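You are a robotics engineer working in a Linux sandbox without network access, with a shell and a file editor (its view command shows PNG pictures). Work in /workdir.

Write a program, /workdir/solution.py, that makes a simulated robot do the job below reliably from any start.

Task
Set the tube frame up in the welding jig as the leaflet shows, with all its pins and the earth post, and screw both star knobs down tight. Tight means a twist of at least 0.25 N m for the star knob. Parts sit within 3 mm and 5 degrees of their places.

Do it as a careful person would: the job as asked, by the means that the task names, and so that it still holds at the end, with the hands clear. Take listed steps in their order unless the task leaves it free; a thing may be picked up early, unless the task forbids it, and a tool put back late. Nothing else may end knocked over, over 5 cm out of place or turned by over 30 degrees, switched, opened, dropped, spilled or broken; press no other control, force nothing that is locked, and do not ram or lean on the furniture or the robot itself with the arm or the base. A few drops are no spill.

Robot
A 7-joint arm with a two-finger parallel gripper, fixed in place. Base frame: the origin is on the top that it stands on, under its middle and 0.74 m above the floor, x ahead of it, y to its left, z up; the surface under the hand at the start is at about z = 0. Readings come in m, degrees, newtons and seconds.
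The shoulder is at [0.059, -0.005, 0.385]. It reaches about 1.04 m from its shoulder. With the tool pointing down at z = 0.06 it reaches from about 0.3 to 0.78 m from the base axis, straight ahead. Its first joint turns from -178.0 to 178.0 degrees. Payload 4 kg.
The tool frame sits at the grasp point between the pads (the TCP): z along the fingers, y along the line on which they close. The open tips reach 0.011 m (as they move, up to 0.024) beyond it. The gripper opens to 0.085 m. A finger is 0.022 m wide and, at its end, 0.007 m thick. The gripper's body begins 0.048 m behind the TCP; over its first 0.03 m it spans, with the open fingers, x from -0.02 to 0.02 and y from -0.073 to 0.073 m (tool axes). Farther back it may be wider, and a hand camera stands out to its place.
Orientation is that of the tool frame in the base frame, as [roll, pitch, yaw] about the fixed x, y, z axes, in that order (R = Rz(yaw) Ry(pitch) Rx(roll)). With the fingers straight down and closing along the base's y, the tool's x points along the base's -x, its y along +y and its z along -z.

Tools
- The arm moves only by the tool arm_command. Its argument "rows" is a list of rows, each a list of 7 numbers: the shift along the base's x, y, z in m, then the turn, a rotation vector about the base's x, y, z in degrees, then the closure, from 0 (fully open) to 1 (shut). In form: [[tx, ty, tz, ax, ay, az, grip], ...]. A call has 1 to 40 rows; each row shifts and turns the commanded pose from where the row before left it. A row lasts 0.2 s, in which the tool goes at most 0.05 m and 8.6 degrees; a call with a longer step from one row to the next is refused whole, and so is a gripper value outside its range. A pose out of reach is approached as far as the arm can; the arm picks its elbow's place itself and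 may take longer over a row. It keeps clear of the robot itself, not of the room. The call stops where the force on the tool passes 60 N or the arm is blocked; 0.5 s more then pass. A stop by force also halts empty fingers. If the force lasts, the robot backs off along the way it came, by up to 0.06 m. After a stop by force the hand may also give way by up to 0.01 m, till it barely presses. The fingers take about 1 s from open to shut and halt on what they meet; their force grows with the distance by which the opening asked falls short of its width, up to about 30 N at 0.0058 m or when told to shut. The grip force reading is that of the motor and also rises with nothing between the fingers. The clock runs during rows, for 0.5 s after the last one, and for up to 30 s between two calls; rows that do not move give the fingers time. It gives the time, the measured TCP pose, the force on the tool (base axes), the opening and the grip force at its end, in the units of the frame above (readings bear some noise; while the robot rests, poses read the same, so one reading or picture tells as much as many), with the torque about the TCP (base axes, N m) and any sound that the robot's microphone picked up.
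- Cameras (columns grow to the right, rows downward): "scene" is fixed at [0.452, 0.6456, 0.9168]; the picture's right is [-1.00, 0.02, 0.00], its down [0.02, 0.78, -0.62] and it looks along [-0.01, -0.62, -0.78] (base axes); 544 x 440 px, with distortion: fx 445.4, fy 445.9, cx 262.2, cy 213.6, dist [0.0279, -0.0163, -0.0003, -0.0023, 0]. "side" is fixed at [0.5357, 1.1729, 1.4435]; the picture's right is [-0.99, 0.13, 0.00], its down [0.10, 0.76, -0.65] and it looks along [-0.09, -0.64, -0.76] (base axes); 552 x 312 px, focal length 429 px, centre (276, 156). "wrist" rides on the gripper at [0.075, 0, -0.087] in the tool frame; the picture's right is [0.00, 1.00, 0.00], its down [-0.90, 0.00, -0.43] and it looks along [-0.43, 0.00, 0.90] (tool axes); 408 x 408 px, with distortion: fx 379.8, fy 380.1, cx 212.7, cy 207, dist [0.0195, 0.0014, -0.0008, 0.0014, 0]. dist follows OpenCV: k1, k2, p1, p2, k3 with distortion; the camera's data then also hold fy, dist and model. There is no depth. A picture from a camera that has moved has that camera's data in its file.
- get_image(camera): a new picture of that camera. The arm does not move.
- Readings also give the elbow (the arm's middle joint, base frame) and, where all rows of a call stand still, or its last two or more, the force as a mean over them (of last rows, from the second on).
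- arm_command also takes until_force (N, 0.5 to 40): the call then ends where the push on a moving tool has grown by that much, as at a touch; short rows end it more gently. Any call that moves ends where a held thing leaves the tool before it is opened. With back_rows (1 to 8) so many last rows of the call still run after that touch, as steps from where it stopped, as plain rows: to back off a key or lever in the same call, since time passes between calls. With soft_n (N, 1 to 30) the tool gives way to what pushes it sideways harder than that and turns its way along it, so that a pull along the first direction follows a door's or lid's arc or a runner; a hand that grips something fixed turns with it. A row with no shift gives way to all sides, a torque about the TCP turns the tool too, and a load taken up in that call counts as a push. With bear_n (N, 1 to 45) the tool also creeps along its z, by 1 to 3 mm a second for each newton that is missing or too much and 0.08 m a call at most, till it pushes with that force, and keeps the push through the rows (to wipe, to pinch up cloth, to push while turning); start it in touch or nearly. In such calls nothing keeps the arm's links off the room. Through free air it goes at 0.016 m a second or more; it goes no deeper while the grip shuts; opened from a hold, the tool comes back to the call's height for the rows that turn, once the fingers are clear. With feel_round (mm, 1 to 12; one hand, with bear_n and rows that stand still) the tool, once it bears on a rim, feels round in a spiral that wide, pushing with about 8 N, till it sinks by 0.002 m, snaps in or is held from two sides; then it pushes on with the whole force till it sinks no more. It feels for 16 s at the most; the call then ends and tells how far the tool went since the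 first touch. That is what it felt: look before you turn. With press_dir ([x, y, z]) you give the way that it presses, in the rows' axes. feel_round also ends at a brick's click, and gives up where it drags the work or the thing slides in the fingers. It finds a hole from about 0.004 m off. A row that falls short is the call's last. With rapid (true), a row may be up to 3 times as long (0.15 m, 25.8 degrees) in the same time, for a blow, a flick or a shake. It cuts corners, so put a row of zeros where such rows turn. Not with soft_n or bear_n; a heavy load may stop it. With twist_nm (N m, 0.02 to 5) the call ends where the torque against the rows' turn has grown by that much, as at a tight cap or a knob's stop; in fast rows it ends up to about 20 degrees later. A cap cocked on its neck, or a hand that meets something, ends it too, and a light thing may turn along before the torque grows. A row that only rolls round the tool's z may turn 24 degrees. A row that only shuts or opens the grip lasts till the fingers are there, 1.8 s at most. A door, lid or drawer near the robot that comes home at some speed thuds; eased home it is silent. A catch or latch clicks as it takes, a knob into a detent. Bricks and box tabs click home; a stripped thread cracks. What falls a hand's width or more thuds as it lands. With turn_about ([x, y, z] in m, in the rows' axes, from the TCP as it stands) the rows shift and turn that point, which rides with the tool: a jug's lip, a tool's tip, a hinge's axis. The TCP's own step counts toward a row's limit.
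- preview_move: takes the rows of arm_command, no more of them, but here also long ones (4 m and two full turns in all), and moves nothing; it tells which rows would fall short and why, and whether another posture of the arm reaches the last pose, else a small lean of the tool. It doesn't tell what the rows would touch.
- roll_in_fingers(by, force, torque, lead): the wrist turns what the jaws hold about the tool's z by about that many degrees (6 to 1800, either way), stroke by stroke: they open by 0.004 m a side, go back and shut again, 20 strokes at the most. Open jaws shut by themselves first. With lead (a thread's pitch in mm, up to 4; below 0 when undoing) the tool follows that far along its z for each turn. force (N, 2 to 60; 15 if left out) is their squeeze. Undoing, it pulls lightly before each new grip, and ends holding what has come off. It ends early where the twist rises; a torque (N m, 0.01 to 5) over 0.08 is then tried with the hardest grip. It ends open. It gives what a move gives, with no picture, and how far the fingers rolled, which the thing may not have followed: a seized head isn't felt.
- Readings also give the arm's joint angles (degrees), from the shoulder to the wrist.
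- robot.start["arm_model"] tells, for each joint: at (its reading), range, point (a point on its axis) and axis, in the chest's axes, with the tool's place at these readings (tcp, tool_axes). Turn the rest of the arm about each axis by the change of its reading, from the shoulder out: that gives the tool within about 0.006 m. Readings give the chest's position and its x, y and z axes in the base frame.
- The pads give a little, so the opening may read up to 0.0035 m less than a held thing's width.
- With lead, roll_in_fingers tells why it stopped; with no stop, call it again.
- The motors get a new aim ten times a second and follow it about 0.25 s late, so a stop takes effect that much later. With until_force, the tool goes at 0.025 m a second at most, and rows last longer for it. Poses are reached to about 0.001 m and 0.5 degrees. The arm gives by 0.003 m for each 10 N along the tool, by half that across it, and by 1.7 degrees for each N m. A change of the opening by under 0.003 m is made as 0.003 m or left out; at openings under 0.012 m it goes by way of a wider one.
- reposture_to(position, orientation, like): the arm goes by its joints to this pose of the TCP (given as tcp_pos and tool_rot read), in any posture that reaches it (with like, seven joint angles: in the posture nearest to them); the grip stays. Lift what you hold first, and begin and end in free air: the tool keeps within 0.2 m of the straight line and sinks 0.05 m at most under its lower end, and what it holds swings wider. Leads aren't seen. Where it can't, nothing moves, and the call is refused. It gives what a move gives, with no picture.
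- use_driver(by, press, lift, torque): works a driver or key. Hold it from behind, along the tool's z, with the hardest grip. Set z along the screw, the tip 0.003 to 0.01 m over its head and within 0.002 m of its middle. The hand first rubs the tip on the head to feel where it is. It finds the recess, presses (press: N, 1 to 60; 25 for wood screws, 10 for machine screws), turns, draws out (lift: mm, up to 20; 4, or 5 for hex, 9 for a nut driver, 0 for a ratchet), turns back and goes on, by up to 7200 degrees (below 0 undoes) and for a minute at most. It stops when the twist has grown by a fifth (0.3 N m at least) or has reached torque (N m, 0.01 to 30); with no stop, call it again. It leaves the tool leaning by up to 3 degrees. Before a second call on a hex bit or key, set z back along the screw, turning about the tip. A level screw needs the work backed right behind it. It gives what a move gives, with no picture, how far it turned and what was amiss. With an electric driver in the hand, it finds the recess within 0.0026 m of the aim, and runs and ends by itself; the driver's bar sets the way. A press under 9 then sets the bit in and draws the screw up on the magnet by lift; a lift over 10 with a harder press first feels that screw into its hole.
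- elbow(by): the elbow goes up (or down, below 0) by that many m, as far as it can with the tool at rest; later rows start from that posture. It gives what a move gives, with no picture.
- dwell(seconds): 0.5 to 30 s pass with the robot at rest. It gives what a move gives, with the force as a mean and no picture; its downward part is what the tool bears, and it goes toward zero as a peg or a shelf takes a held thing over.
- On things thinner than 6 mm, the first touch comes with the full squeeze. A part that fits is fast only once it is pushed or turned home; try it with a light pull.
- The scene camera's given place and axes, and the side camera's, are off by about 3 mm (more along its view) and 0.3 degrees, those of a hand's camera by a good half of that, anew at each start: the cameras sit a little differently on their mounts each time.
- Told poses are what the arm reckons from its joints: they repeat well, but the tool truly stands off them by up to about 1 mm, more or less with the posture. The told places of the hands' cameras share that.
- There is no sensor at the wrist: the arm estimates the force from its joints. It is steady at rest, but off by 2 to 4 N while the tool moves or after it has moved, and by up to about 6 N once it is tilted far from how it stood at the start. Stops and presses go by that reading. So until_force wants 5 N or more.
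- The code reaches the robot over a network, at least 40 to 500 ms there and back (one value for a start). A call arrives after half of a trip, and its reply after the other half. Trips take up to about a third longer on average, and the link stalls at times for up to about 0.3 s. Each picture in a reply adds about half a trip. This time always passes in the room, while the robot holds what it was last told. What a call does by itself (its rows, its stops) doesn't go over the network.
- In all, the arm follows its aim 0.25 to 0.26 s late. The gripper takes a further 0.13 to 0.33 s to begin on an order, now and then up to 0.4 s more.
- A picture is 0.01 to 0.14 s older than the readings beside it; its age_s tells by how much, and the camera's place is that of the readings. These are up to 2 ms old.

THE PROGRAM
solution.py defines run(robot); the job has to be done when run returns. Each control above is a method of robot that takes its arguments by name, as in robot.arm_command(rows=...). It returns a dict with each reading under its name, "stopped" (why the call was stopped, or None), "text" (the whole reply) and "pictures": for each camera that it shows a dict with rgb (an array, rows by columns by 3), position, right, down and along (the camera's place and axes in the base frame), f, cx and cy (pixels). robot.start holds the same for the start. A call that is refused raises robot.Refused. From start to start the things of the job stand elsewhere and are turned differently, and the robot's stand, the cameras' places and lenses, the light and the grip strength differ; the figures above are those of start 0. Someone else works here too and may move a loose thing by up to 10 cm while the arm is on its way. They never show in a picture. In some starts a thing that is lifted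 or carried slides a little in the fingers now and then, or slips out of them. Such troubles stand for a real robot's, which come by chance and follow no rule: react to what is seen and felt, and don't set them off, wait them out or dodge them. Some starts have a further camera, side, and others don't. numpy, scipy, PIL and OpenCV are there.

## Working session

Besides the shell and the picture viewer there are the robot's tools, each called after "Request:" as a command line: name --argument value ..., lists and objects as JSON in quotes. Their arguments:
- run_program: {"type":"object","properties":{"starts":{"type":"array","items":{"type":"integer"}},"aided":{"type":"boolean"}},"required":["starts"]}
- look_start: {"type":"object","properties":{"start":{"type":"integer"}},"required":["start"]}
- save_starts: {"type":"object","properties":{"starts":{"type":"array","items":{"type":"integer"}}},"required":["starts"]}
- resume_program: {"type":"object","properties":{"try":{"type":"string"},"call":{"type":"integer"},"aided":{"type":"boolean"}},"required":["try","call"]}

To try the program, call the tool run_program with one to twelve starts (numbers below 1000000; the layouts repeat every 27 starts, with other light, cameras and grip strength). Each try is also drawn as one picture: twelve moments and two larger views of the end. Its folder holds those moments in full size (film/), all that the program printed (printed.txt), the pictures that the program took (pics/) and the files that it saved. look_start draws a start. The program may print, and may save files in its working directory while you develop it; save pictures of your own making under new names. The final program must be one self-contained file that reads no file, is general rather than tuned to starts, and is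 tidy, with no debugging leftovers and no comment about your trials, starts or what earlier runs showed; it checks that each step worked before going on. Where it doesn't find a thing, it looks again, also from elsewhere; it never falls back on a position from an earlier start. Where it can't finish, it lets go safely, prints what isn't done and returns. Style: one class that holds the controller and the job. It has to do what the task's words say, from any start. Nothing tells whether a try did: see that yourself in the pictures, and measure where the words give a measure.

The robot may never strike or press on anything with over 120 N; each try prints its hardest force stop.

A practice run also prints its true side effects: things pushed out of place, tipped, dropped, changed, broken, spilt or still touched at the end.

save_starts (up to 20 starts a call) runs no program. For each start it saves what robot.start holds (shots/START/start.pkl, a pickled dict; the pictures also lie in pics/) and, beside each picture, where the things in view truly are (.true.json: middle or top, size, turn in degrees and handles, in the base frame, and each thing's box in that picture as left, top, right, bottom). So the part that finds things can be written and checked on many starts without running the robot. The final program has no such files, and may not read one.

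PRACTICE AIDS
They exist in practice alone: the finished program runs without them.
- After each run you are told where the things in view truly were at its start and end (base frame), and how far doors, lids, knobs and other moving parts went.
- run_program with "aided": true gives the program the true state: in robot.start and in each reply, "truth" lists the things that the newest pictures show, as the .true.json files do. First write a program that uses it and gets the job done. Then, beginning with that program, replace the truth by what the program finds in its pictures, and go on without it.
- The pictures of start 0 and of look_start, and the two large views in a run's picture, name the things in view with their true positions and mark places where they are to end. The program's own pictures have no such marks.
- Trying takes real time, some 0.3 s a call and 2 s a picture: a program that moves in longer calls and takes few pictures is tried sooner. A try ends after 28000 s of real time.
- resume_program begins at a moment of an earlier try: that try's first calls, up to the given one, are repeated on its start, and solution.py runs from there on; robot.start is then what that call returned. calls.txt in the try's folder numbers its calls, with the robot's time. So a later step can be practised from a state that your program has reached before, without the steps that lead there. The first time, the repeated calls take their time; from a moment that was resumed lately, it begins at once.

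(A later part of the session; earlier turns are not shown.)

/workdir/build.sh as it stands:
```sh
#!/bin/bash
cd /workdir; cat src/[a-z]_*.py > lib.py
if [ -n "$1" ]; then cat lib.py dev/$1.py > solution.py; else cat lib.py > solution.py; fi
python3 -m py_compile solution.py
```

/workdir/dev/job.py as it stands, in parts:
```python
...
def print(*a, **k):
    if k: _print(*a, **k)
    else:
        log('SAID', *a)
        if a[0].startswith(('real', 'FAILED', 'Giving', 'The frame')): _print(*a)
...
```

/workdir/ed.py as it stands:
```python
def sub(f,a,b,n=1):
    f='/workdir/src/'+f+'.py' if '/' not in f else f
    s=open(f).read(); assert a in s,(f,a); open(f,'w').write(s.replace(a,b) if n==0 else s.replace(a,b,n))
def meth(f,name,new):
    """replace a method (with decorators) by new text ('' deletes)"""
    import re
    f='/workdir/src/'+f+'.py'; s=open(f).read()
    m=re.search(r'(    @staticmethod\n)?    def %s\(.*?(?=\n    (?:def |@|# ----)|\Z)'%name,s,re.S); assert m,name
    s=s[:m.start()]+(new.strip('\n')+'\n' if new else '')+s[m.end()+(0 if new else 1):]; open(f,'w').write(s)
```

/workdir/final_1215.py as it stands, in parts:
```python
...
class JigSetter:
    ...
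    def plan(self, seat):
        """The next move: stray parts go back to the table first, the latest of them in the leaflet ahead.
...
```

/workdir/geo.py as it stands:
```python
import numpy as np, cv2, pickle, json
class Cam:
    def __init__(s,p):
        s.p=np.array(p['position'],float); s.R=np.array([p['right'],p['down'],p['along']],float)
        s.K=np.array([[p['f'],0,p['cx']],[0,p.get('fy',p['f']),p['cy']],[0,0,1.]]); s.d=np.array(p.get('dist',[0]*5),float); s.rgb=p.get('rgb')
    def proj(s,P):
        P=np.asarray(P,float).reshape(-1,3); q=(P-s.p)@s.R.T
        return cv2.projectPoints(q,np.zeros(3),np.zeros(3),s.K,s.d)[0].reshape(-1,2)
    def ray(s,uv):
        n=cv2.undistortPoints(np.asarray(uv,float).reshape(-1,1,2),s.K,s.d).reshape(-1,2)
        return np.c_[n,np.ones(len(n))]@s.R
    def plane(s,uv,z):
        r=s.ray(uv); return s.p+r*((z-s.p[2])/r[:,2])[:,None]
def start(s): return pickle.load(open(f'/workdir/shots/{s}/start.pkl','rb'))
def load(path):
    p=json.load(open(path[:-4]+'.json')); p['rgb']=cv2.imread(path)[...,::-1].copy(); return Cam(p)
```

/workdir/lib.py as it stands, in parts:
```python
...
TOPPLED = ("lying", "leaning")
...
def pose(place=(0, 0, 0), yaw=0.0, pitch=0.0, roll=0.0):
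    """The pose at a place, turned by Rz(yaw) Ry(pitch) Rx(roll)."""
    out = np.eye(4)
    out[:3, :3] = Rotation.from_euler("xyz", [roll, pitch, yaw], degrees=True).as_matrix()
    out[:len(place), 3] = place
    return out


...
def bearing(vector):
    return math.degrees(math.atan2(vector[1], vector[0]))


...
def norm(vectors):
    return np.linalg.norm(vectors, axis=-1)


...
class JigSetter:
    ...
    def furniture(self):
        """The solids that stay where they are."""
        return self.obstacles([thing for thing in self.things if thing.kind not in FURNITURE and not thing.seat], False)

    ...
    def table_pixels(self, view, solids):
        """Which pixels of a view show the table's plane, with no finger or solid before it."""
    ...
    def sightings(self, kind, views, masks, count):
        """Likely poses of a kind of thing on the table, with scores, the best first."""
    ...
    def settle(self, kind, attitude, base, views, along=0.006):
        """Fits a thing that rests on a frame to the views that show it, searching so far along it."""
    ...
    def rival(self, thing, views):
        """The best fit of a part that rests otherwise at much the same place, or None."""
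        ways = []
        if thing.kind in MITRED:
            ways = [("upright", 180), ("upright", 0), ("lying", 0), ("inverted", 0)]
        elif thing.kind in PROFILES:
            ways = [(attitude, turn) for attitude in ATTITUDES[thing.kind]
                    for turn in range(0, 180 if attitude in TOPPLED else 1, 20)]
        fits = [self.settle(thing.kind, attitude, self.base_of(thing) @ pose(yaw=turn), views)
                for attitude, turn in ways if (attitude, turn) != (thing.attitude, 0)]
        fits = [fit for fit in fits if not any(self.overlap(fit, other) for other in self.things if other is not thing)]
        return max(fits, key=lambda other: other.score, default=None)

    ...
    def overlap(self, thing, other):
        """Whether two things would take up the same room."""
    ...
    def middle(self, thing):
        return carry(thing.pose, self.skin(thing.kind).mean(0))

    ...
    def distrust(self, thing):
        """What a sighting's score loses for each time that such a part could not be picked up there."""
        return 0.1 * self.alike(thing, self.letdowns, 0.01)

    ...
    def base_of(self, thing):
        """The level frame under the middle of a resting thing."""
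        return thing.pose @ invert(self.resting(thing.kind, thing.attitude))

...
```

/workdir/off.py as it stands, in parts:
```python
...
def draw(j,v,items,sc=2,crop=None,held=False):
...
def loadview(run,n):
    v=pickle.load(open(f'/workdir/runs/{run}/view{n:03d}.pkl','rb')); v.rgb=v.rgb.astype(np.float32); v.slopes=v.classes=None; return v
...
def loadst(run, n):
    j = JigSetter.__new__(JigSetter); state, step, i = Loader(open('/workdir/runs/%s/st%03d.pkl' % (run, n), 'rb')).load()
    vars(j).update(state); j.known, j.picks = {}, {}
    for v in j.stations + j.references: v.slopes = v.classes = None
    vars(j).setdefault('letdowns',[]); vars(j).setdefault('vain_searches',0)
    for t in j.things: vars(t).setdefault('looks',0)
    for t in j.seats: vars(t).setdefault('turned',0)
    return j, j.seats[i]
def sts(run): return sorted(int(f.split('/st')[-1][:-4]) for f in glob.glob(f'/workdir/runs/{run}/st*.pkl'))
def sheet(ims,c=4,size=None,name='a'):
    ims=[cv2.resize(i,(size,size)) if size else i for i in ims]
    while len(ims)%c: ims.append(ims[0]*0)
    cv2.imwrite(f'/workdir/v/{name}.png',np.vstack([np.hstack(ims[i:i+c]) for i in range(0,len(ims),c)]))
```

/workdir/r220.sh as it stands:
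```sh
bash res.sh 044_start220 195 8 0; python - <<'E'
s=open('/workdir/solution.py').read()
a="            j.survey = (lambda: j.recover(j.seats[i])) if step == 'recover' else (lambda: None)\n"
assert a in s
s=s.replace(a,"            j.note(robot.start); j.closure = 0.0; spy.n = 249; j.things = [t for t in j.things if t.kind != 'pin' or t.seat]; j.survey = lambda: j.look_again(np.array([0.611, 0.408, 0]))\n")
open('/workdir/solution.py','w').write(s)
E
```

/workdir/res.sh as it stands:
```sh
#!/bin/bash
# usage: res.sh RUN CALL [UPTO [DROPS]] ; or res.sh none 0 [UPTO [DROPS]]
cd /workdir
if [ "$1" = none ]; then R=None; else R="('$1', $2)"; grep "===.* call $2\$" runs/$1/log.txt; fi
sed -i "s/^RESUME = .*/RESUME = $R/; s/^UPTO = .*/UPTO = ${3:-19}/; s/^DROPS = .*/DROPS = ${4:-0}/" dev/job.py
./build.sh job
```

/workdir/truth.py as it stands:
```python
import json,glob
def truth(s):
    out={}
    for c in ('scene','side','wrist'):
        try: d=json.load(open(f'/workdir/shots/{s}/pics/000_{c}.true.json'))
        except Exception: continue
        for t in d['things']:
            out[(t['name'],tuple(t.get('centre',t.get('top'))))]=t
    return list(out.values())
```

```bash
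cd /workdir; export OMP_NUM_THREADS=1; cat > t74.py <<'E'
from off import *
import re,time,os,importlib.util
spec=importlib.util.spec_from_file_location('old','final_1215.py'); old=importlib.util.module_from_spec(spec); spec.loader.exec_module(old)
def desc(p): return None if p is None else ('drag',p.thing.kind,(p.slide[:2]*1000).round().tolist(),p.tool[:3,2].round(2).tolist(),getattr(p,'pushes',None)) if p.slide is not None else (p.thing.kind,'seat' if p.seat else 'spot',round(p.cost,1))
for f in sorted(glob.glob('runs/03[2568]_*/log.txt')+glob.glob('runs/04[01]_*/log.txt')):
    run=f.split('/')[1]; L=open(f).read().splitlines(); last=None; seen=set()
    for l in L:
        if l.startswith('=== ADVANCE'): last=int(l.split()[-1])
        if l.startswith('PLAN') and 'drag' in l:
            k=l.split("'")[3]
            if k in seen: continue
            seen.add(k); out=[]
            for cls in (old.JigSetter,JigSetter):
                try: j,seat=loadst(run,last)
                except Exception as e: out.append('noload'); continue
                j.__class__=cls; t0=time.time()
                try: out.append(desc(j.plan(seat)))
                except Exception as e: out.append(repr(e))
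                out.append('%.0fs'%(time.time()-t0))
            print(run,last,*out,flush=True)
E
(python t74.py > v/t74.txt 2>&1 &); bash r220.sh
```

```text
=== ADVANCE seat 7 pin [-150.    0.] call 195
```

Request:
resume_program --try "043_start220" --call 249 --aided true

```text
start 220: the program ran to its end; ended at 930 s after 95 calls; force stops 0; side effects: none; picture: runs/047_start220/film.png
truly, at the start (base frame, m): short mitred tube middle [0.337, -0.266, 0.013], turned -5.0 degrees; long mitred tube middle [0.464, -0.155, 0.013], turned 1.0 degrees; cross tube middle [0.46, -0.305, 0.013], turned -90.0 degrees; clamp bar middle [0.403, 0.321, 0.006], turned 6.0 degrees; short mitred tube middle [0.225, -0.391, 0.013], turned 115.0 degrees; long mitred tube middle [0.376, -0.205, 0.013], turned 0.0 degrees; cross tube middle [0.604, -0.311, 0.013], turned -137.0 degrees; clamp bar middle [0.397, 0.403, 0.006], turned 6.0 degrees; stop pin middle [0.16, 0.554, 0.02], turned 130.0 degrees; stop pin middle [0.267, 0.59, 0.02], turned 70.0 degrees; stop pin middle [0.482, 0.625, 0.02], turned 80.0 degrees; stop pin middle [0.063, 0.26, 0.02], turned 158.0 degrees; stop pin middle [0.131, 0.49, 0.02], turned -158.0 degrees; stop pin middle [0.107, 0.395, 0.02], turned -90.0 degrees; stop pin middle [0.611, 0.408, 0.02], turned -123.0 degrees; stop pin middle [0.564, 0.389, 0.02], turned 155.0 degrees
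truly, at the end (base frame, m): short mitred tube middle [0.337, -0.266, 0.013], turned -5.0 degrees; long mitred tube middle [0.464, -0.155, 0.013], turned 1.0 degrees; cross tube middle [0.46, -0.305, 0.013], turned -90.0 degrees; clamp bar middle [0.403, 0.321, 0.006], turned 6.0 degrees; short mitred tube middle [0.225, -0.391, 0.013], turned 115.0 degrees; long mitred tube middle [0.376, -0.205, 0.013], turned 0.0 degrees; cross tube middle [0.604, -0.311, 0.013], turned -137.0 degrees; clamp bar middle [0.397, 0.403, 0.006], turned 6.0 degrees; stop pin middle [0.32, 0.0, 0.042], turned 70.0 degrees; stop pin middle [0.32, -0.05, 0.042], turned -20.0 degrees; stop pin middle [0.32, 0.2, 0.042], turned 65.0 degrees; stop pin middle [0.22, 0.0, 0.042], turned 114.0 degrees; stop pin middle [0.42, 0.2, 0.042], turned 142.0 degrees; stop pin middle [0.22, 0.2, 0.042], turned -165.0 degrees; stop pin middle [0.42, 0.0, 0.042], turned -152.0 degrees; stop pin middle [0.642, 0.344, 0.012], turned 62.0 degrees
real 411 calls 344
```

```bash
cd /workdir; cp final_1215.py solution.py; grep "SAID\|PLAN\|RELOC\|STRAY\|bear_n\|STOP" runs/047_start220/log.txt | cut -c1-200 | head -40; cat v/t74.txt
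```

```text
PLAN 12.1s ('drag', 'pin', array([35.69,  4.7 ,  0.  ]), True, array([ 0.38, -0.6 , -0.71]))
SAID stop pin: it is no longer where it was
PLAN 2.7s ('pin', 'upright', array([650.21, 339.41,   0.01]), 'seat', 'cost 11.5', 'tilt', 59, 59, 'open 36', 'hand', array([-27.61,  -0.  ,  35.59]), 3)
SAID stop pin: it is no longer where it was
STRAY 13.6s [320, 322]  pin upright jig[-100.  129.   43.] roll -16 pitch 4 s0.34 | true off [30. -0. 41.] tilt 0
STRAY 0.3s [324]  None
STRAY 0.4s [326]  None
STRAY 9.3s [328]  pin inverted jig[-326.  138.   -6.] roll 4 pitch 4 s0.45 | true off [-184.   82.   22.] tilt 90
STRAY 20.3s [328] [330, 332] pin upright jig[-323.  126.   -6.] roll -5 pitch 4 s0.40 | true off [-196.   78.   22.] tilt 90
STRAY 0.5s [334]  None
STRAY 0.7s [336]  None
STRAY 9.5s [338]  pin lying jig[-103.  136.    7.] roll -2 pitch 1 s0.43 | true off [36.  3.  5.] tilt 0
STRAY 17.8s [338] [340, 342] pin inverted jig[-96. 132.  24.] roll -11 pitch 13 s0.32 | true off [32. -4. 22.] tilt 0
STRAY 9.4s [344]  pin lying jig[-93. 108.  20.] roll 4 pitch 2 s0.46 | true off [ 8. -7. 18.] tilt 0
SAID real 411 calls 344
032_start32 309 ('drag', 'pin', [0.0, 30.0], [-0.0, -0.0, -1.0], None) 1s ('drag', 'pin', [-145.0, 19.0], [-0.0, -0.0, -1.0], True) 15s
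032_start40 693 ('drag', 'cross', [-25.0, 43.0], [0.0, -0.0, -1.0], None) 3s ('drag', 'cross', [-19.0, 46.0], [0.0, -0.0, -1.0], False) 4s
035_start45 337 ('drag', 'bar', [-30.0, 0.0], [-0.0, -0.0, -1.0], None) 7s ('drag', 'bar', [-30.0, 0.0], [-0.0, -0.0, -1.0], False) 7s
035_start47 417 ('drag', 'bar', [-116.0, -31.0], [0.15, 0.25, -0.96], None) 2s ('drag', 'bar', [-116.0, -31.0], [0.36, 0.19, -0.91], False) 2s
035_start51 429 ('drag', 'bar', [25.0, 43.0], [-0.0, -0.0, -1.0], None) 3s ('drag', 'bar', [25.0, 43.0], [-0.0, -0.0, -1.0], False) 4s
035_start54 242 ('drag', 'long', [-0.0, -30.0], [0.0, 0.0, -1.0], None) 3s ('drag', 'long', [-0.0, -30.0], [0.0, 0.0, -1.0], False) 4s
035_start54 504 ('drag', 'knob', [-19.0, 5.0], [0.0, 0.0, -1.0], None) 1s ('drag', 'knob', [-28.0, 11.0], [0.0, 0.0, -1.0], False) 2s
036_start57 356 ('drag', 'bar', [-26.0, -15.0], [-0.0, -0.0, -1.0], None) 4s ('drag', 'bar', [-26.0, -15.0], [-0.0, -0.0, -1.0], False) 5s
036_start61 381 ('drag', 'bar', [30.0, 0.0], [-0.0, 0.0, -1.0], None) 3s ('drag', 'bar', [30.0, 0.0], [-0.0, 0.0, -1.0], False) 3s
036_start63 252 ('drag', 'pin', [-69.0, 40.0], [-0.0, -0.0, -1.0], None) 1s ('drag', 'pin', [-131.0, 17.0], [-0.0, 0.0, -1.0], True) 7s
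038_start69 1102 ('drag', 'knob', [14.0, 14.0], [-0.0, 0.0, -1.0], None) 1s ('drag', 'knob', [12.0, 16.0], [-0.0, 0.0, -1.0], False) 2s
038_start72 580 ('drag', 'bar', [-14.0, -14.0], [-0.0, -0.0, -1.0], None) 7s ('drag', 'bar', [-14.0, -14.0], [-0.0, -0.0, -1.0], False) 9s
038_start74 378 ('drag', 'long', [-35.0, -35.0], [-0.0, -0.0, -1.0], None) 1s ('drag', 'long', [-40.0, 30.0], [-0.0, -0.0, -1.0], False) 2s
040_start74 599 ('drag', 'long', [-40.0, 69.0], [0.0, 0.0, -1.0], None) 134s ('drag', 'long', [-40.0, 69.0], [0.0, 0.0, -1.0], False) 151s
041_start75 1047 ('drag', 'short', [40.0, -69.0], [-0.0, 0.0, -1.0], None) 2s ('drag', 'short', [31.0, -74.0], [-0.0, 0.0, -1.0], False) 5s
```

```bash
cd /workdir; export OMP_NUM_THREADS=1; grep -n "SAID\|PLAN\|image\|STOCK\|===" runs/047_start220/log.txt | cut -c1-330 | head -32; cat > t75.py <<'E'
from off import *
run='047_start220'
N=sorted(int(f[-7:-4]) for f in glob.glob(f'runs/{run}/view*.pkl')); S=sts(run); print(N[:14],S)
j,seat=loadst(run,S[0]); t=[t for t in j.things if t.kind=='pin' and not t.seat][0]
v=loadview(run,[n for n in N if n>S[0]][0])
seen=j.settle('pin','lying',j.base_of(t),[v]); print(j.middle(t),t.pose[:3,2],t.score,j.middle(seen),seen.pose[:3,2],seen.score)
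ims=[cv2.resize(draw(j,v,[]),(600,600)),cv2.resize(draw(j,v,[('pin',t.pose)],4,(j.middle(t),60)),(600,600))]
sheet(ims,2)
E
python t75.py
```

```text
2: #251 image
5: #254 image
6:STOCK ['post upright jig[-490.  244.  -10.] roll 0 pitch 0 s1.32 | true off None tilt None', 'knob upright jig[-108.  151.  -27.] roll 0 pitch -0 s1.24 | true off None tilt None', 'pin lying jig[-242.  321.  -28.] roll 0 pitch -0 s1.08 | true off [-1. -2.  0.] tilt 90']
8:=== ADVANCE seat 7 pin [-150.    0.] call 254
9:PLAN 12.1s ('drag', 'pin', array([35.69,  4.7 ,  0.  ]), True, array([ 0.38, -0.6 , -0.71]))
15: #259 image
16:SAID stop pin: it is no longer where it was
17:=== RECOVER seat 7 pin [-150.    0.] call 259
27: #265 image
29: #267 image
30:STOCK ['knob upright jig[-108.  152.  -27.] roll 0 pitch -0 s1.22 | true off None tilt None', 'pin upright jig[-240.  330.  -21.] roll -0 pitch 0 s1.01 | true off [ 8. -5.  8.] tilt 90']
36: #271 image
38: #273 image
39:=== ADVANCE seat 7 pin [-150.    0.] call 273
40:PLAN 2.7s ('pin', 'upright', array([650.21, 339.41,   0.01]), 'seat', 'cost 11.5', 'tilt', 59, 59, 'open 36', 'hand', array([-27.61,  -0.  ,  35.59]), 3)
46: #278 image
47:SAID stop pin: it is no longer where it was
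48:=== RECOVER seat 7 pin [-150.    0.] call 278
58: #284 image
60: #286 image
61:STOCK ['post upright jig[-490.  244.   -9.] roll 0 pitch -0 s1.24 | true off None tilt None']
66: #290 image
69: #293 image
71: #295 image
73: #297 image
75: #299 image
77: #301 image
79: #303 image
81: #305 image
83: #307 image
86: #310 image
89: #313 image
[251, 254, 259, 265, 267, 271, 273, 278, 284, 286, 290, 293, 295, 297] [254, 259, 273, 278]
[0.6396 0.3425 0.012 ] [ 0.9656 -0.2599  0.    ] 1.0783307942209663 [0.6418 0.3463 0.012 ] [ 0.9532 -0.3024  0.    ] 0.2533533526084646
```

View /workdir/v/a.png

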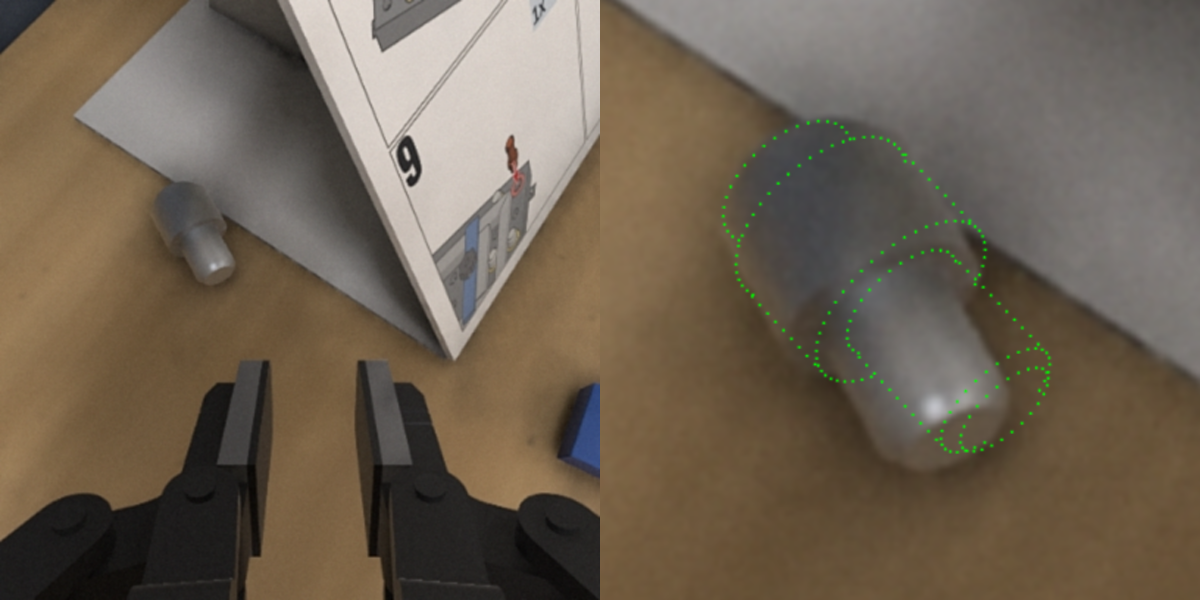

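```bash
cd /workdir; export OMP_NUM_THREADS=1; cat >> t75.py <<'E'
r=j.rival(t,[v]); print('rival',r and (r.attitude,r.score,r.pose[:3,2]))
for turn in range(-30,31,5):
    s=j.settle('pin','lying',j.base_of(t)@pose(yaw=turn),[v]); print(turn,'%.2f'%s.score,j.middle(s),round(bearing(s.pose[:3,2])),[o.kind for o in j.things if o is not t and j.overlap(s,o)])
j,seat=loadst(run,259); V=[loadview(run,n) for n in (265,267)]
for W in (V,[loadview(run,n) for n in (284,286)]):
    masks=[j.table_pixels(v,j.furniture()) for v in W]
    for s in j.sightings('pin',W,masks,4)[:14]:
        if norm(j.middle(s)[:2]-(0.642,0.344))<0.03: print(s.attitude,j.middle(s),round(bearing(s.pose[:3,2])),'%.2f'%s.score,j.distrust(s),[o.kind for o in j.things if j.overlap(s,o)])
    print()
E
python t75.py; grep -h -B1 -A8 "no longer where" runs/03[5-8]_*/log.txt | grep -c "no longer"
```

```text
[251, 254, 259, 265, 267, 271, 273, 278, 284, 286, 290, 293, 295, 297] [254, 259, 273, 278]
[0.6396 0.3425 0.012 ] [ 0.9656 -0.2599  0.    ] 1.0783307942209663 [0.6418 0.3463 0.012 ] [ 0.9532 -0.3024  0.    ] 0.2533533526084646
rival ('lying', np.float64(0.27468006336325856), array([ 0.8268, -0.5624,  0.    ]))
-30 0.24 [0.6446 0.343  0.012 ] 137 []
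-25 0.25 [0.6397 0.3423 0.012 ] -39 []
-20 0.27 [0.6403 0.3433 0.012 ] -34 []
-15 0.34 [0.6408 0.3445 0.012 ] -28 []
-10 0.34 [0.6408 0.3445 0.012 ] -28 []
-5 0.27 [0.6413 0.3454 0.012 ] -23 []
0 0.25 [0.6418 0.3463 0.012 ] -18 []
5 0.23 [0.6441 0.3413 0.012 ] 169 []
10 0.21 [0.6448 0.3427 0.012 ] 175 []
15 0.21 [0.6448 0.3428 0.012 ] 176 []
20 0.19 [0.6448 0.3415 0.012 ] -175 []
25 0.19 [0.6436 0.3413 0.012 ] 10 []
30 0.19 [0.6438 0.3418 0.012 ] 13 []
lying [0.6429 0.3388 0.012 ] 167 1.10 0.1 []
upright [0.6502 0.3394 0.0182] -47 1.01 0.0 []
inverted [0.6528 0.3382 0.0208] 152 0.99 0.0 []

lying [0.642  0.3384 0.012 ] 164 1.05 0.1 []
upright [0.6322 0.344  0.0182] -150 0.93 0.0 []
upright [0.6521 0.3404 0.0182] 0 0.92 0.0 []
inverted [0.6478 0.3384 0.0208] 82 0.89 0.0 []

11
```

```bash
cd /workdir; export OMP_NUM_THREADS=1; cat > e1.py <<'E'
from ed import *
sub('f_find','''                    for turn in range(0, 180 if attitude in TOPPLED else 1, 20)]''','''                    for turn in range(0, 180 if attitude in TOPPLED else 1, 10 if attitude == thing.attitude else 20)]''')
E
python e1.py; bash r220.sh; awk 'length>120' lib.py; python t75.py | sed -n 3p
```

```text
=== ADVANCE seat 7 pin [-150.    0.] call 195
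rival ('lying', np.float64(0.33976452692266523), array([ 0.8839, -0.4677,  0.    ]))
```

Request:
resume_program --try "043_start220" --call 249 --aided true

```text
start 220: the program ran to its end; ended at 820 s after 76 calls; force stops 0; side effects: none; picture: runs/048_start220/film.png
truly, at the start (base frame, m): short mitred tube middle [0.337, -0.266, 0.013], turned -5.0 degrees; long mitred tube middle [0.464, -0.155, 0.013], turned 1.0 degrees; cross tube middle [0.46, -0.305, 0.013], turned -90.0 degrees; clamp bar middle [0.403, 0.321, 0.006], turned 6.0 degrees; short mitred tube middle [0.225, -0.391, 0.013], turned 115.0 degrees; long mitred tube middle [0.376, -0.205, 0.013], turned 0.0 degrees; cross tube middle [0.604, -0.311, 0.013], turned -137.0 degrees; clamp bar middle [0.397, 0.403, 0.006], turned 6.0 degrees; stop pin middle [0.16, 0.554, 0.02], turned 130.0 degrees; stop pin middle [0.267, 0.59, 0.02], turned 70.0 degrees; stop pin middle [0.482, 0.625, 0.02], turned 80.0 degrees; stop pin middle [0.063, 0.26, 0.02], turned 158.0 degrees; stop pin middle [0.131, 0.49, 0.02], turned -158.0 degrees; stop pin middle [0.107, 0.395, 0.02], turned -90.0 degrees; stop pin middle [0.611, 0.408, 0.02], turned -123.0 degrees; stop pin middle [0.564, 0.389, 0.02], turned 155.0 degrees
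truly, at the end (base frame, m): short mitred tube middle [0.337, -0.266, 0.013], turned -5.0 degrees; long mitred tube middle [0.464, -0.155, 0.013], turned 1.0 degrees; cross tube middle [0.46, -0.305, 0.013], turned -90.0 degrees; clamp bar middle [0.403, 0.321, 0.006], turned 6.0 degrees; short mitred tube middle [0.225, -0.391, 0.013], turned 115.0 degrees; long mitred tube middle [0.376, -0.205, 0.013], turned 0.0 degrees; cross tube middle [0.604, -0.311, 0.013], turned -137.0 degrees; clamp bar middle [0.397, 0.403, 0.006], turned 6.0 degrees; stop pin middle [0.32, 0.0, 0.042], turned 70.0 degrees; stop pin middle [0.32, -0.05, 0.042], turned -20.0 degrees; stop pin middle [0.32, 0.2, 0.042], turned 65.0 degrees; stop pin middle [0.22, 0.0, 0.042], turned 114.0 degrees; stop pin middle [0.42, 0.2, 0.042], turned 142.0 degrees; stop pin middle [0.22, 0.2, 0.042], turned -165.0 degrees; stop pin middle [0.42, 0.0, 0.042], turned -152.0 degrees; stop pin middle [0.32, 0.25, 0.042], turned -101.0 degrees
CUT at seat 8
real 277 calls 325
```

```bash
cd /workdir; cp final_1215.py solution.py; grep "SAID\|PLAN\|RELOC\|STRAY\|bear_n\|STOP" runs/048_start220/log.txt | cut -c1-200 | head -40
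```

```text
PLAN 11.6s ('drag', 'pin', array([35.69,  4.7 ,  0.  ]), True, array([ 0.37, -0.6 , -0.71]))
RELOC 1.1s False pin lying [624.77 353.29  12.01] yaw -16.8 like 0.34
PLAN 6.6s ('drag', 'pin', array([-141.03,   37.79,    0.  ]), True, array([ 0.54, -0.57, -0.62]))
RELOC 0.8s True pin lying [624.98 353.26  12.01] yaw -16.0 like 0.31
PLAN 4.4s ('pin', 'lying', array([497.6 , 390.24,  12.01]), 'spot', 'cost 8.7', 'tilt', 0, 0, 'open 42', 'hand', array([29.5 , -0.  , 14.41]), 1)
RELOC 1.1s False pin lying [497.15 388.67  12.01] yaw -28.3 like 0.28
PLAN 3.8s ('pin', 'lying', array([497.15, 388.67,  12.01]), 'spot', 'cost 8.6', 'tilt', 0, 0, 'open 42', 'hand', array([29.5 , -0.  , 14.41]), 1)
RELOC 1.0s True pin lying [496.77 388.43  12.01] yaw -29.8 like 0.28
PLAN 1.5s ('pin', 'lying', array([133.55, 419.23,  12.01]), 'spot', 'cost 6.2', 'tilt', -17, 73, 'open 42', 'hand', array([-27.09,  -0.  ,  25.59]), 1)
RELOC 0.9s True pin lying [132.67 419.62  12.01] yaw -99.3 like 0.44
PLAN 1.3s ('pin', 'upright', array([130.21, 430.03,   0.01]), 'seat', 'cost 1.2', 'tilt', 0, 0, 'open 42', 'hand', array([ 0.  , -0.  , 44.41]), 1)
RELOC 0.5s True pin upright [130.33 429.64   0.01] yaw 155.8 like 0.35
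SAID CUT
SAID real 277 calls 325
```

```bash
cd /workdir; ./build.sh final; diff final_1215.py solution.py; awk 'length>120' solution.py; python -m pyflakes solution.py 2>&1 | head; tail -5 solution.py; cp solution.py final_1530.py; cp -r src src_1530
```

```text
57c57,58
< # The leaflet's easel from the side as (back, up), starting at its front edge, and its width.
---
> # The leaflet's easel from the side as (back, up), starting at its front edge: the whole, its board and its foot.
> # Outside the struts its sides are open.
59c60,62
< EASEL_WIDTH = 420 * MM
---
> EASEL_BOARD = np.array([(0, 0), (9, 0), (158, 256), (156, 262), (151, 263), (0, 4)]) * MM
> EASEL_FOOT = np.array([(0, 0), (192, 0), (192, 4), (0, 4)]) * MM
> EASEL_WIDTH, STRUT_SPAN = 420 * MM, 270 * MM
269c272,273
<             return [self.prism(EASEL, -EASEL_WIDTH / 2, EASEL_WIDTH / 2, frame @ pose(yaw=90, roll=90))]
---
>             pieces = (EASEL, STRUT_SPAN), (EASEL_BOARD, EASEL_WIDTH), (EASEL_FOOT, EASEL_WIDTH)
>             return [self.prism(side, -width / 2, width / 2, frame @ pose(yaw=90, roll=90)) for side, width in pieces]
1159c1163
<                     for turn in range(0, 180 if attitude in TOPPLED else 1, 20)]
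---
>                     for turn in range(0, 180 if attitude in TOPPLED else 1, 10 if attitude == thing.attitude else 20)]
1223c1227,1230
<         """Finds up to so many things of each kind on the table, apart from those already known."""
---
>         """Finds up to so many things of each kind on the table, apart from those already known.
> 
>         Each search that was in vain makes it content with less proof.
>         """
1233,1234c1240,1241
<             sure = thing.score > (1.15 if thing.kind in BLOCKS else 0.75 if thing.kind == "post" else 0.95)
<             borne = self.on_table(self.middle(thing))
---
>             needed = 1.15 if thing.kind in BLOCKS else 0.75 if thing.kind == "post" else 0.95
>             sure, borne = thing.score > needed - 0.1 * self.vain_searches, self.on_table(self.middle(thing))
1752,1758c1759,1763
<     def plan_drag(self, thing):
<         """A way to draw a part out of a tight, low or far place, under the shut finger tips."""
<         load, skin = self.load_balls(thing.kind, np.eye(4)), carry(thing.pose, self.skin(thing.kind))
<         top = pose(skin[skin[:, 2] > skin[:, 2].max() - 0.003].mean(0))
<         solids, slides = self.obstacles([thing], False), []
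<         beside = [solid for solid in solids if solid[0, 2] < 0.99 or -solid[0, 3] > skin[:, 2].min() + 0.004]
<         for length, side in itertools.product((0.01, 0.02, 0.03, 0.05, 0.08, 0.12), range(0, 360, 15)):
---
>     def slides(self, thing, solids):
>         """Shifts along the table that give a part more room or bring it nearer, the best first."""
>         load, bottom = self.load_balls(thing.kind, np.eye(4)), carry(thing.pose, self.skin(thing.kind))[:, 2].min()
>         beside, found = [solid for solid in solids if solid[0, 2] < 0.99 or -solid[0, 3] > bottom + 0.004], []
>         for length, side in itertools.product((0.01, 0.02, 0.03, 0.05, 0.08, 0.12), np.arange(0, 360, 7.5)):
1765,1773c1770,1806
<                 slides.append((ease[-1] - length / 20, heading(side) * length))
<         for _, slide in sorted(slides, key=lambda entry: -entry[0])[:12]:
<             for tilt, yaw in itertools.product(TILTS, range(0, 360, 30)):
<                 tool = top @ self.grip_pose(0, 0, yaw + bearing(thing.pose[:, 0]), tilt)
<                 path = [tool @ pose((0, 0, -back)) for back in (HOVER, 0.05, 0.025)]
<                 path += [shifted(tool, slide * share) for share in (0, 0.25, 0.5, 1)]
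<                 path += [shifted(tool, slide + UP * rise) for rise in (0.03, HOVER)]
<                 if self.clearance(path, self.hand_balls(0), solids).min() > 0.002 and self.strain(*path[::2]) < 6:
<                     return Record(cost=0, thing=thing, tool=tool, opening=0.02, lift=[], seat=None, slide=slide)
---
>                 found.append((ease[-1] - length / 20, heading(side) * length))
>         return [slide for _, slide in sorted(found, key=lambda entry: -entry[0])]
> 
>     def clear_stroke(self, tools, slide, solids, shunned):
>         """The first of some tool poses that the shut hand can come to, slide from, rise and open; or None.
> 
>         Till it slides, it keeps off the shunned solids too.
>         """
>         paths = np.repeat(tools[:, None], 10, 1)
>         paths[:, :5, :3, 3] -= tools[:, None, :3, 2] * np.array([0, 0.012, 0.025, 0.05, HOVER])[:, None]
>         paths[:, 5:, :3, 3] += [slide / 4, slide / 2, slide, slide + UP * 0.03, slide + UP * HOVER]
>         paths = paths[self.in_reach(paths).all(1)]
>         stages = [(0, [*solids, *shunned])] * 5 + [(0, solids)] * 4 + [(FULL_GAP, solids)]
>         for step, (gap, round_about) in enumerate(stages):
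>             if len(paths):
>                 paths = paths[self.clearance(paths[:, step], self.hand_balls(gap), round_about) > 0.002]
>         return next((path[0] for path in paths if self.strain(*path[[0, 4, 7, 9]]) < 6), None)
> 
>     def plan_drag(self, thing):
>         """A way to bring a part out of a tight, low or far place with the shut finger tips.
> 
>         They bear on its top; one that rolls is rather pushed from behind.
>         """
>         solids, skin = self.obstacles([thing], False), carry(thing.pose, self.skin(thing.kind))
>         top, foot = skin[skin[:, 2] > skin[:, 2].max() - 0.003].mean(0), self.base_of(thing)[:3, 3]
>         hands = np.array([self.grip_pose(0, 0, yaw + bearing(thing.pose[:, 0]), tilt)
>                           for tilt, yaw in itertools.product(TILTS, range(0, 360, 15))])
>         slides = self.slides(thing, solids)
>         strokes = [(top, slide, []) for slide in slides[:40]]
>         if thing.kind in SHANKED and thing.attitude == "lying":
>             own = self.solids(thing.kind, thing.pose)
>             strokes = [(foot + UP * 0.007 - unit(slide) * behind, slide + unit(slide) * (behind - 0.022), own)
>                        for slide in slides for behind in (0.034, 0.048)] + strokes
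>         for start, slide, shunned in strokes:
>             if (tool := self.clear_stroke(pose(start) @ hands, slide, solids, shunned)) is not None:
>                 return Record(cost=0, thing=thing, tool=tool, opening=0.02, lift=[], seat=None, slide=slide,
>                               pushes=bool(shunned))
1824a1858,1867
>     def push(self, plan):
>         """Comes down behind a part and pushes it along. Where something resists, the hand goes back the way it came."""
>         way_back = [self.aim]
>         self.line(plan.tool @ pose((0, 0, -0.04)))
>         for goal in (plan.tool, shifted(plan.tool, plan.slide)):
>             if not self.feel_to(goal):
>                 self.line(*way_back)
>                 raise Setback("the fingers met something as they pushed it")
>             way_back.insert(0, goal)
> 
1826c1869
<         """Draws a part along the table under the shut finger tips, then looks where it has got to."""
---
>         """Moves a part along the table before or under the shut finger tips, then looks where it has got to."""
1828,1830c1871,1876
<         self.line(plan.tool @ pose((0, 0, -0.03)))
<         self.feel_to(shifted(plan.tool, UP * 0.004), shifted(plan.tool, -UP * 0.004))
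<         self.line(self.aim, shifted(self.aim, plan.slide), step=0.002, bear_n=12, press_dir=(-UP).tolist())
---
>         if plan.pushes:
>             self.push(plan)
>         else:
>             self.line(plan.tool @ pose((0, 0, -0.03)))
>             self.feel_to(shifted(plan.tool, UP * 0.004), shifted(plan.tool, -UP * 0.004))
>             self.line(self.aim, shifted(self.aim, plan.slide), step=0.002, bear_n=12, press_dir=(-UP).tolist())
1834c1880
<         self.look_again(plan.tool[:3, 3])
---
>         self.look_again(self.middle(plan.thing) + plan.slide / 2)
2187c2233
<                 raise Setback(f"parts are lost: {', '.join(NAMES[kind] for kind in self.missing(PARTS))}")
---
>                 raise Setback("a part is lost")
python3.13: No module named pyflakes
        print("Not done: " + "; ".join(undone) if undone else "The frame is set up and clamped.")


def run(robot):
    JigSetter(robot).run()
```

```bash
cd /workdir && ls && cmp solution.py final_1530.py && echo same && wc solution.py && python -m py_compile solution.py && echo ok && ls runs | tail -8
```

```text
__pycache__
brief.py
build.sh
dev
devlib.py
e1.py
ed.py
ev.sh
final_0820.py
final_1215.py
final_1530.py
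geo.py
jig0.py
jigs.json
kn.sh
lib.py
mont.py
off.py
pics
plotall.py
r220.sh
rect.py
res.sh
runs
said.py
sh.sh
shots
solution.py
src
src_0430
src_0745
src_0820
src_1215
src_1530
start0
t1.py
t10.py
t11.py
t12.py
t13.py
t14.py
t15.py
t16.py
t17.py
t18.py
t19.py
t2.py
t20.py
t21.py
t22.py
t23.py
t24.py
t25.py
t26.py
t27.py
t28.py
t29.py
t3.py
t30.py
t31.py
t32.py
t33.py
t34.py
t35.py
t36.py
t37.py
t38.py
t39.py
t4.py
t40.py
t41.py
t42.py
t43.py
t44.py
t45.py
t46.py
t47.py
t48.py
t49.py
t5.py
t50.py
t51.py
t52.py
t53.py
t54.py
t55.py
t56.py
t57.py
t58.py
t59.py
t6.py
t60.py
t61.py
t62.py
t63.py
t64.py
t65.py
t66.py
t67.py
t68.py
t69.py
t7.py
t70.py
t71.py
t72.py
t73.py
t74.py
t75.py
t8.py
t9.py
truth.py
v
vs.sh
same
  2264  14645 122183 solution.py
ok
043_start225
043_start226
043_start227
044_start220
045_start220
046_start220
047_start220
048_start220
```

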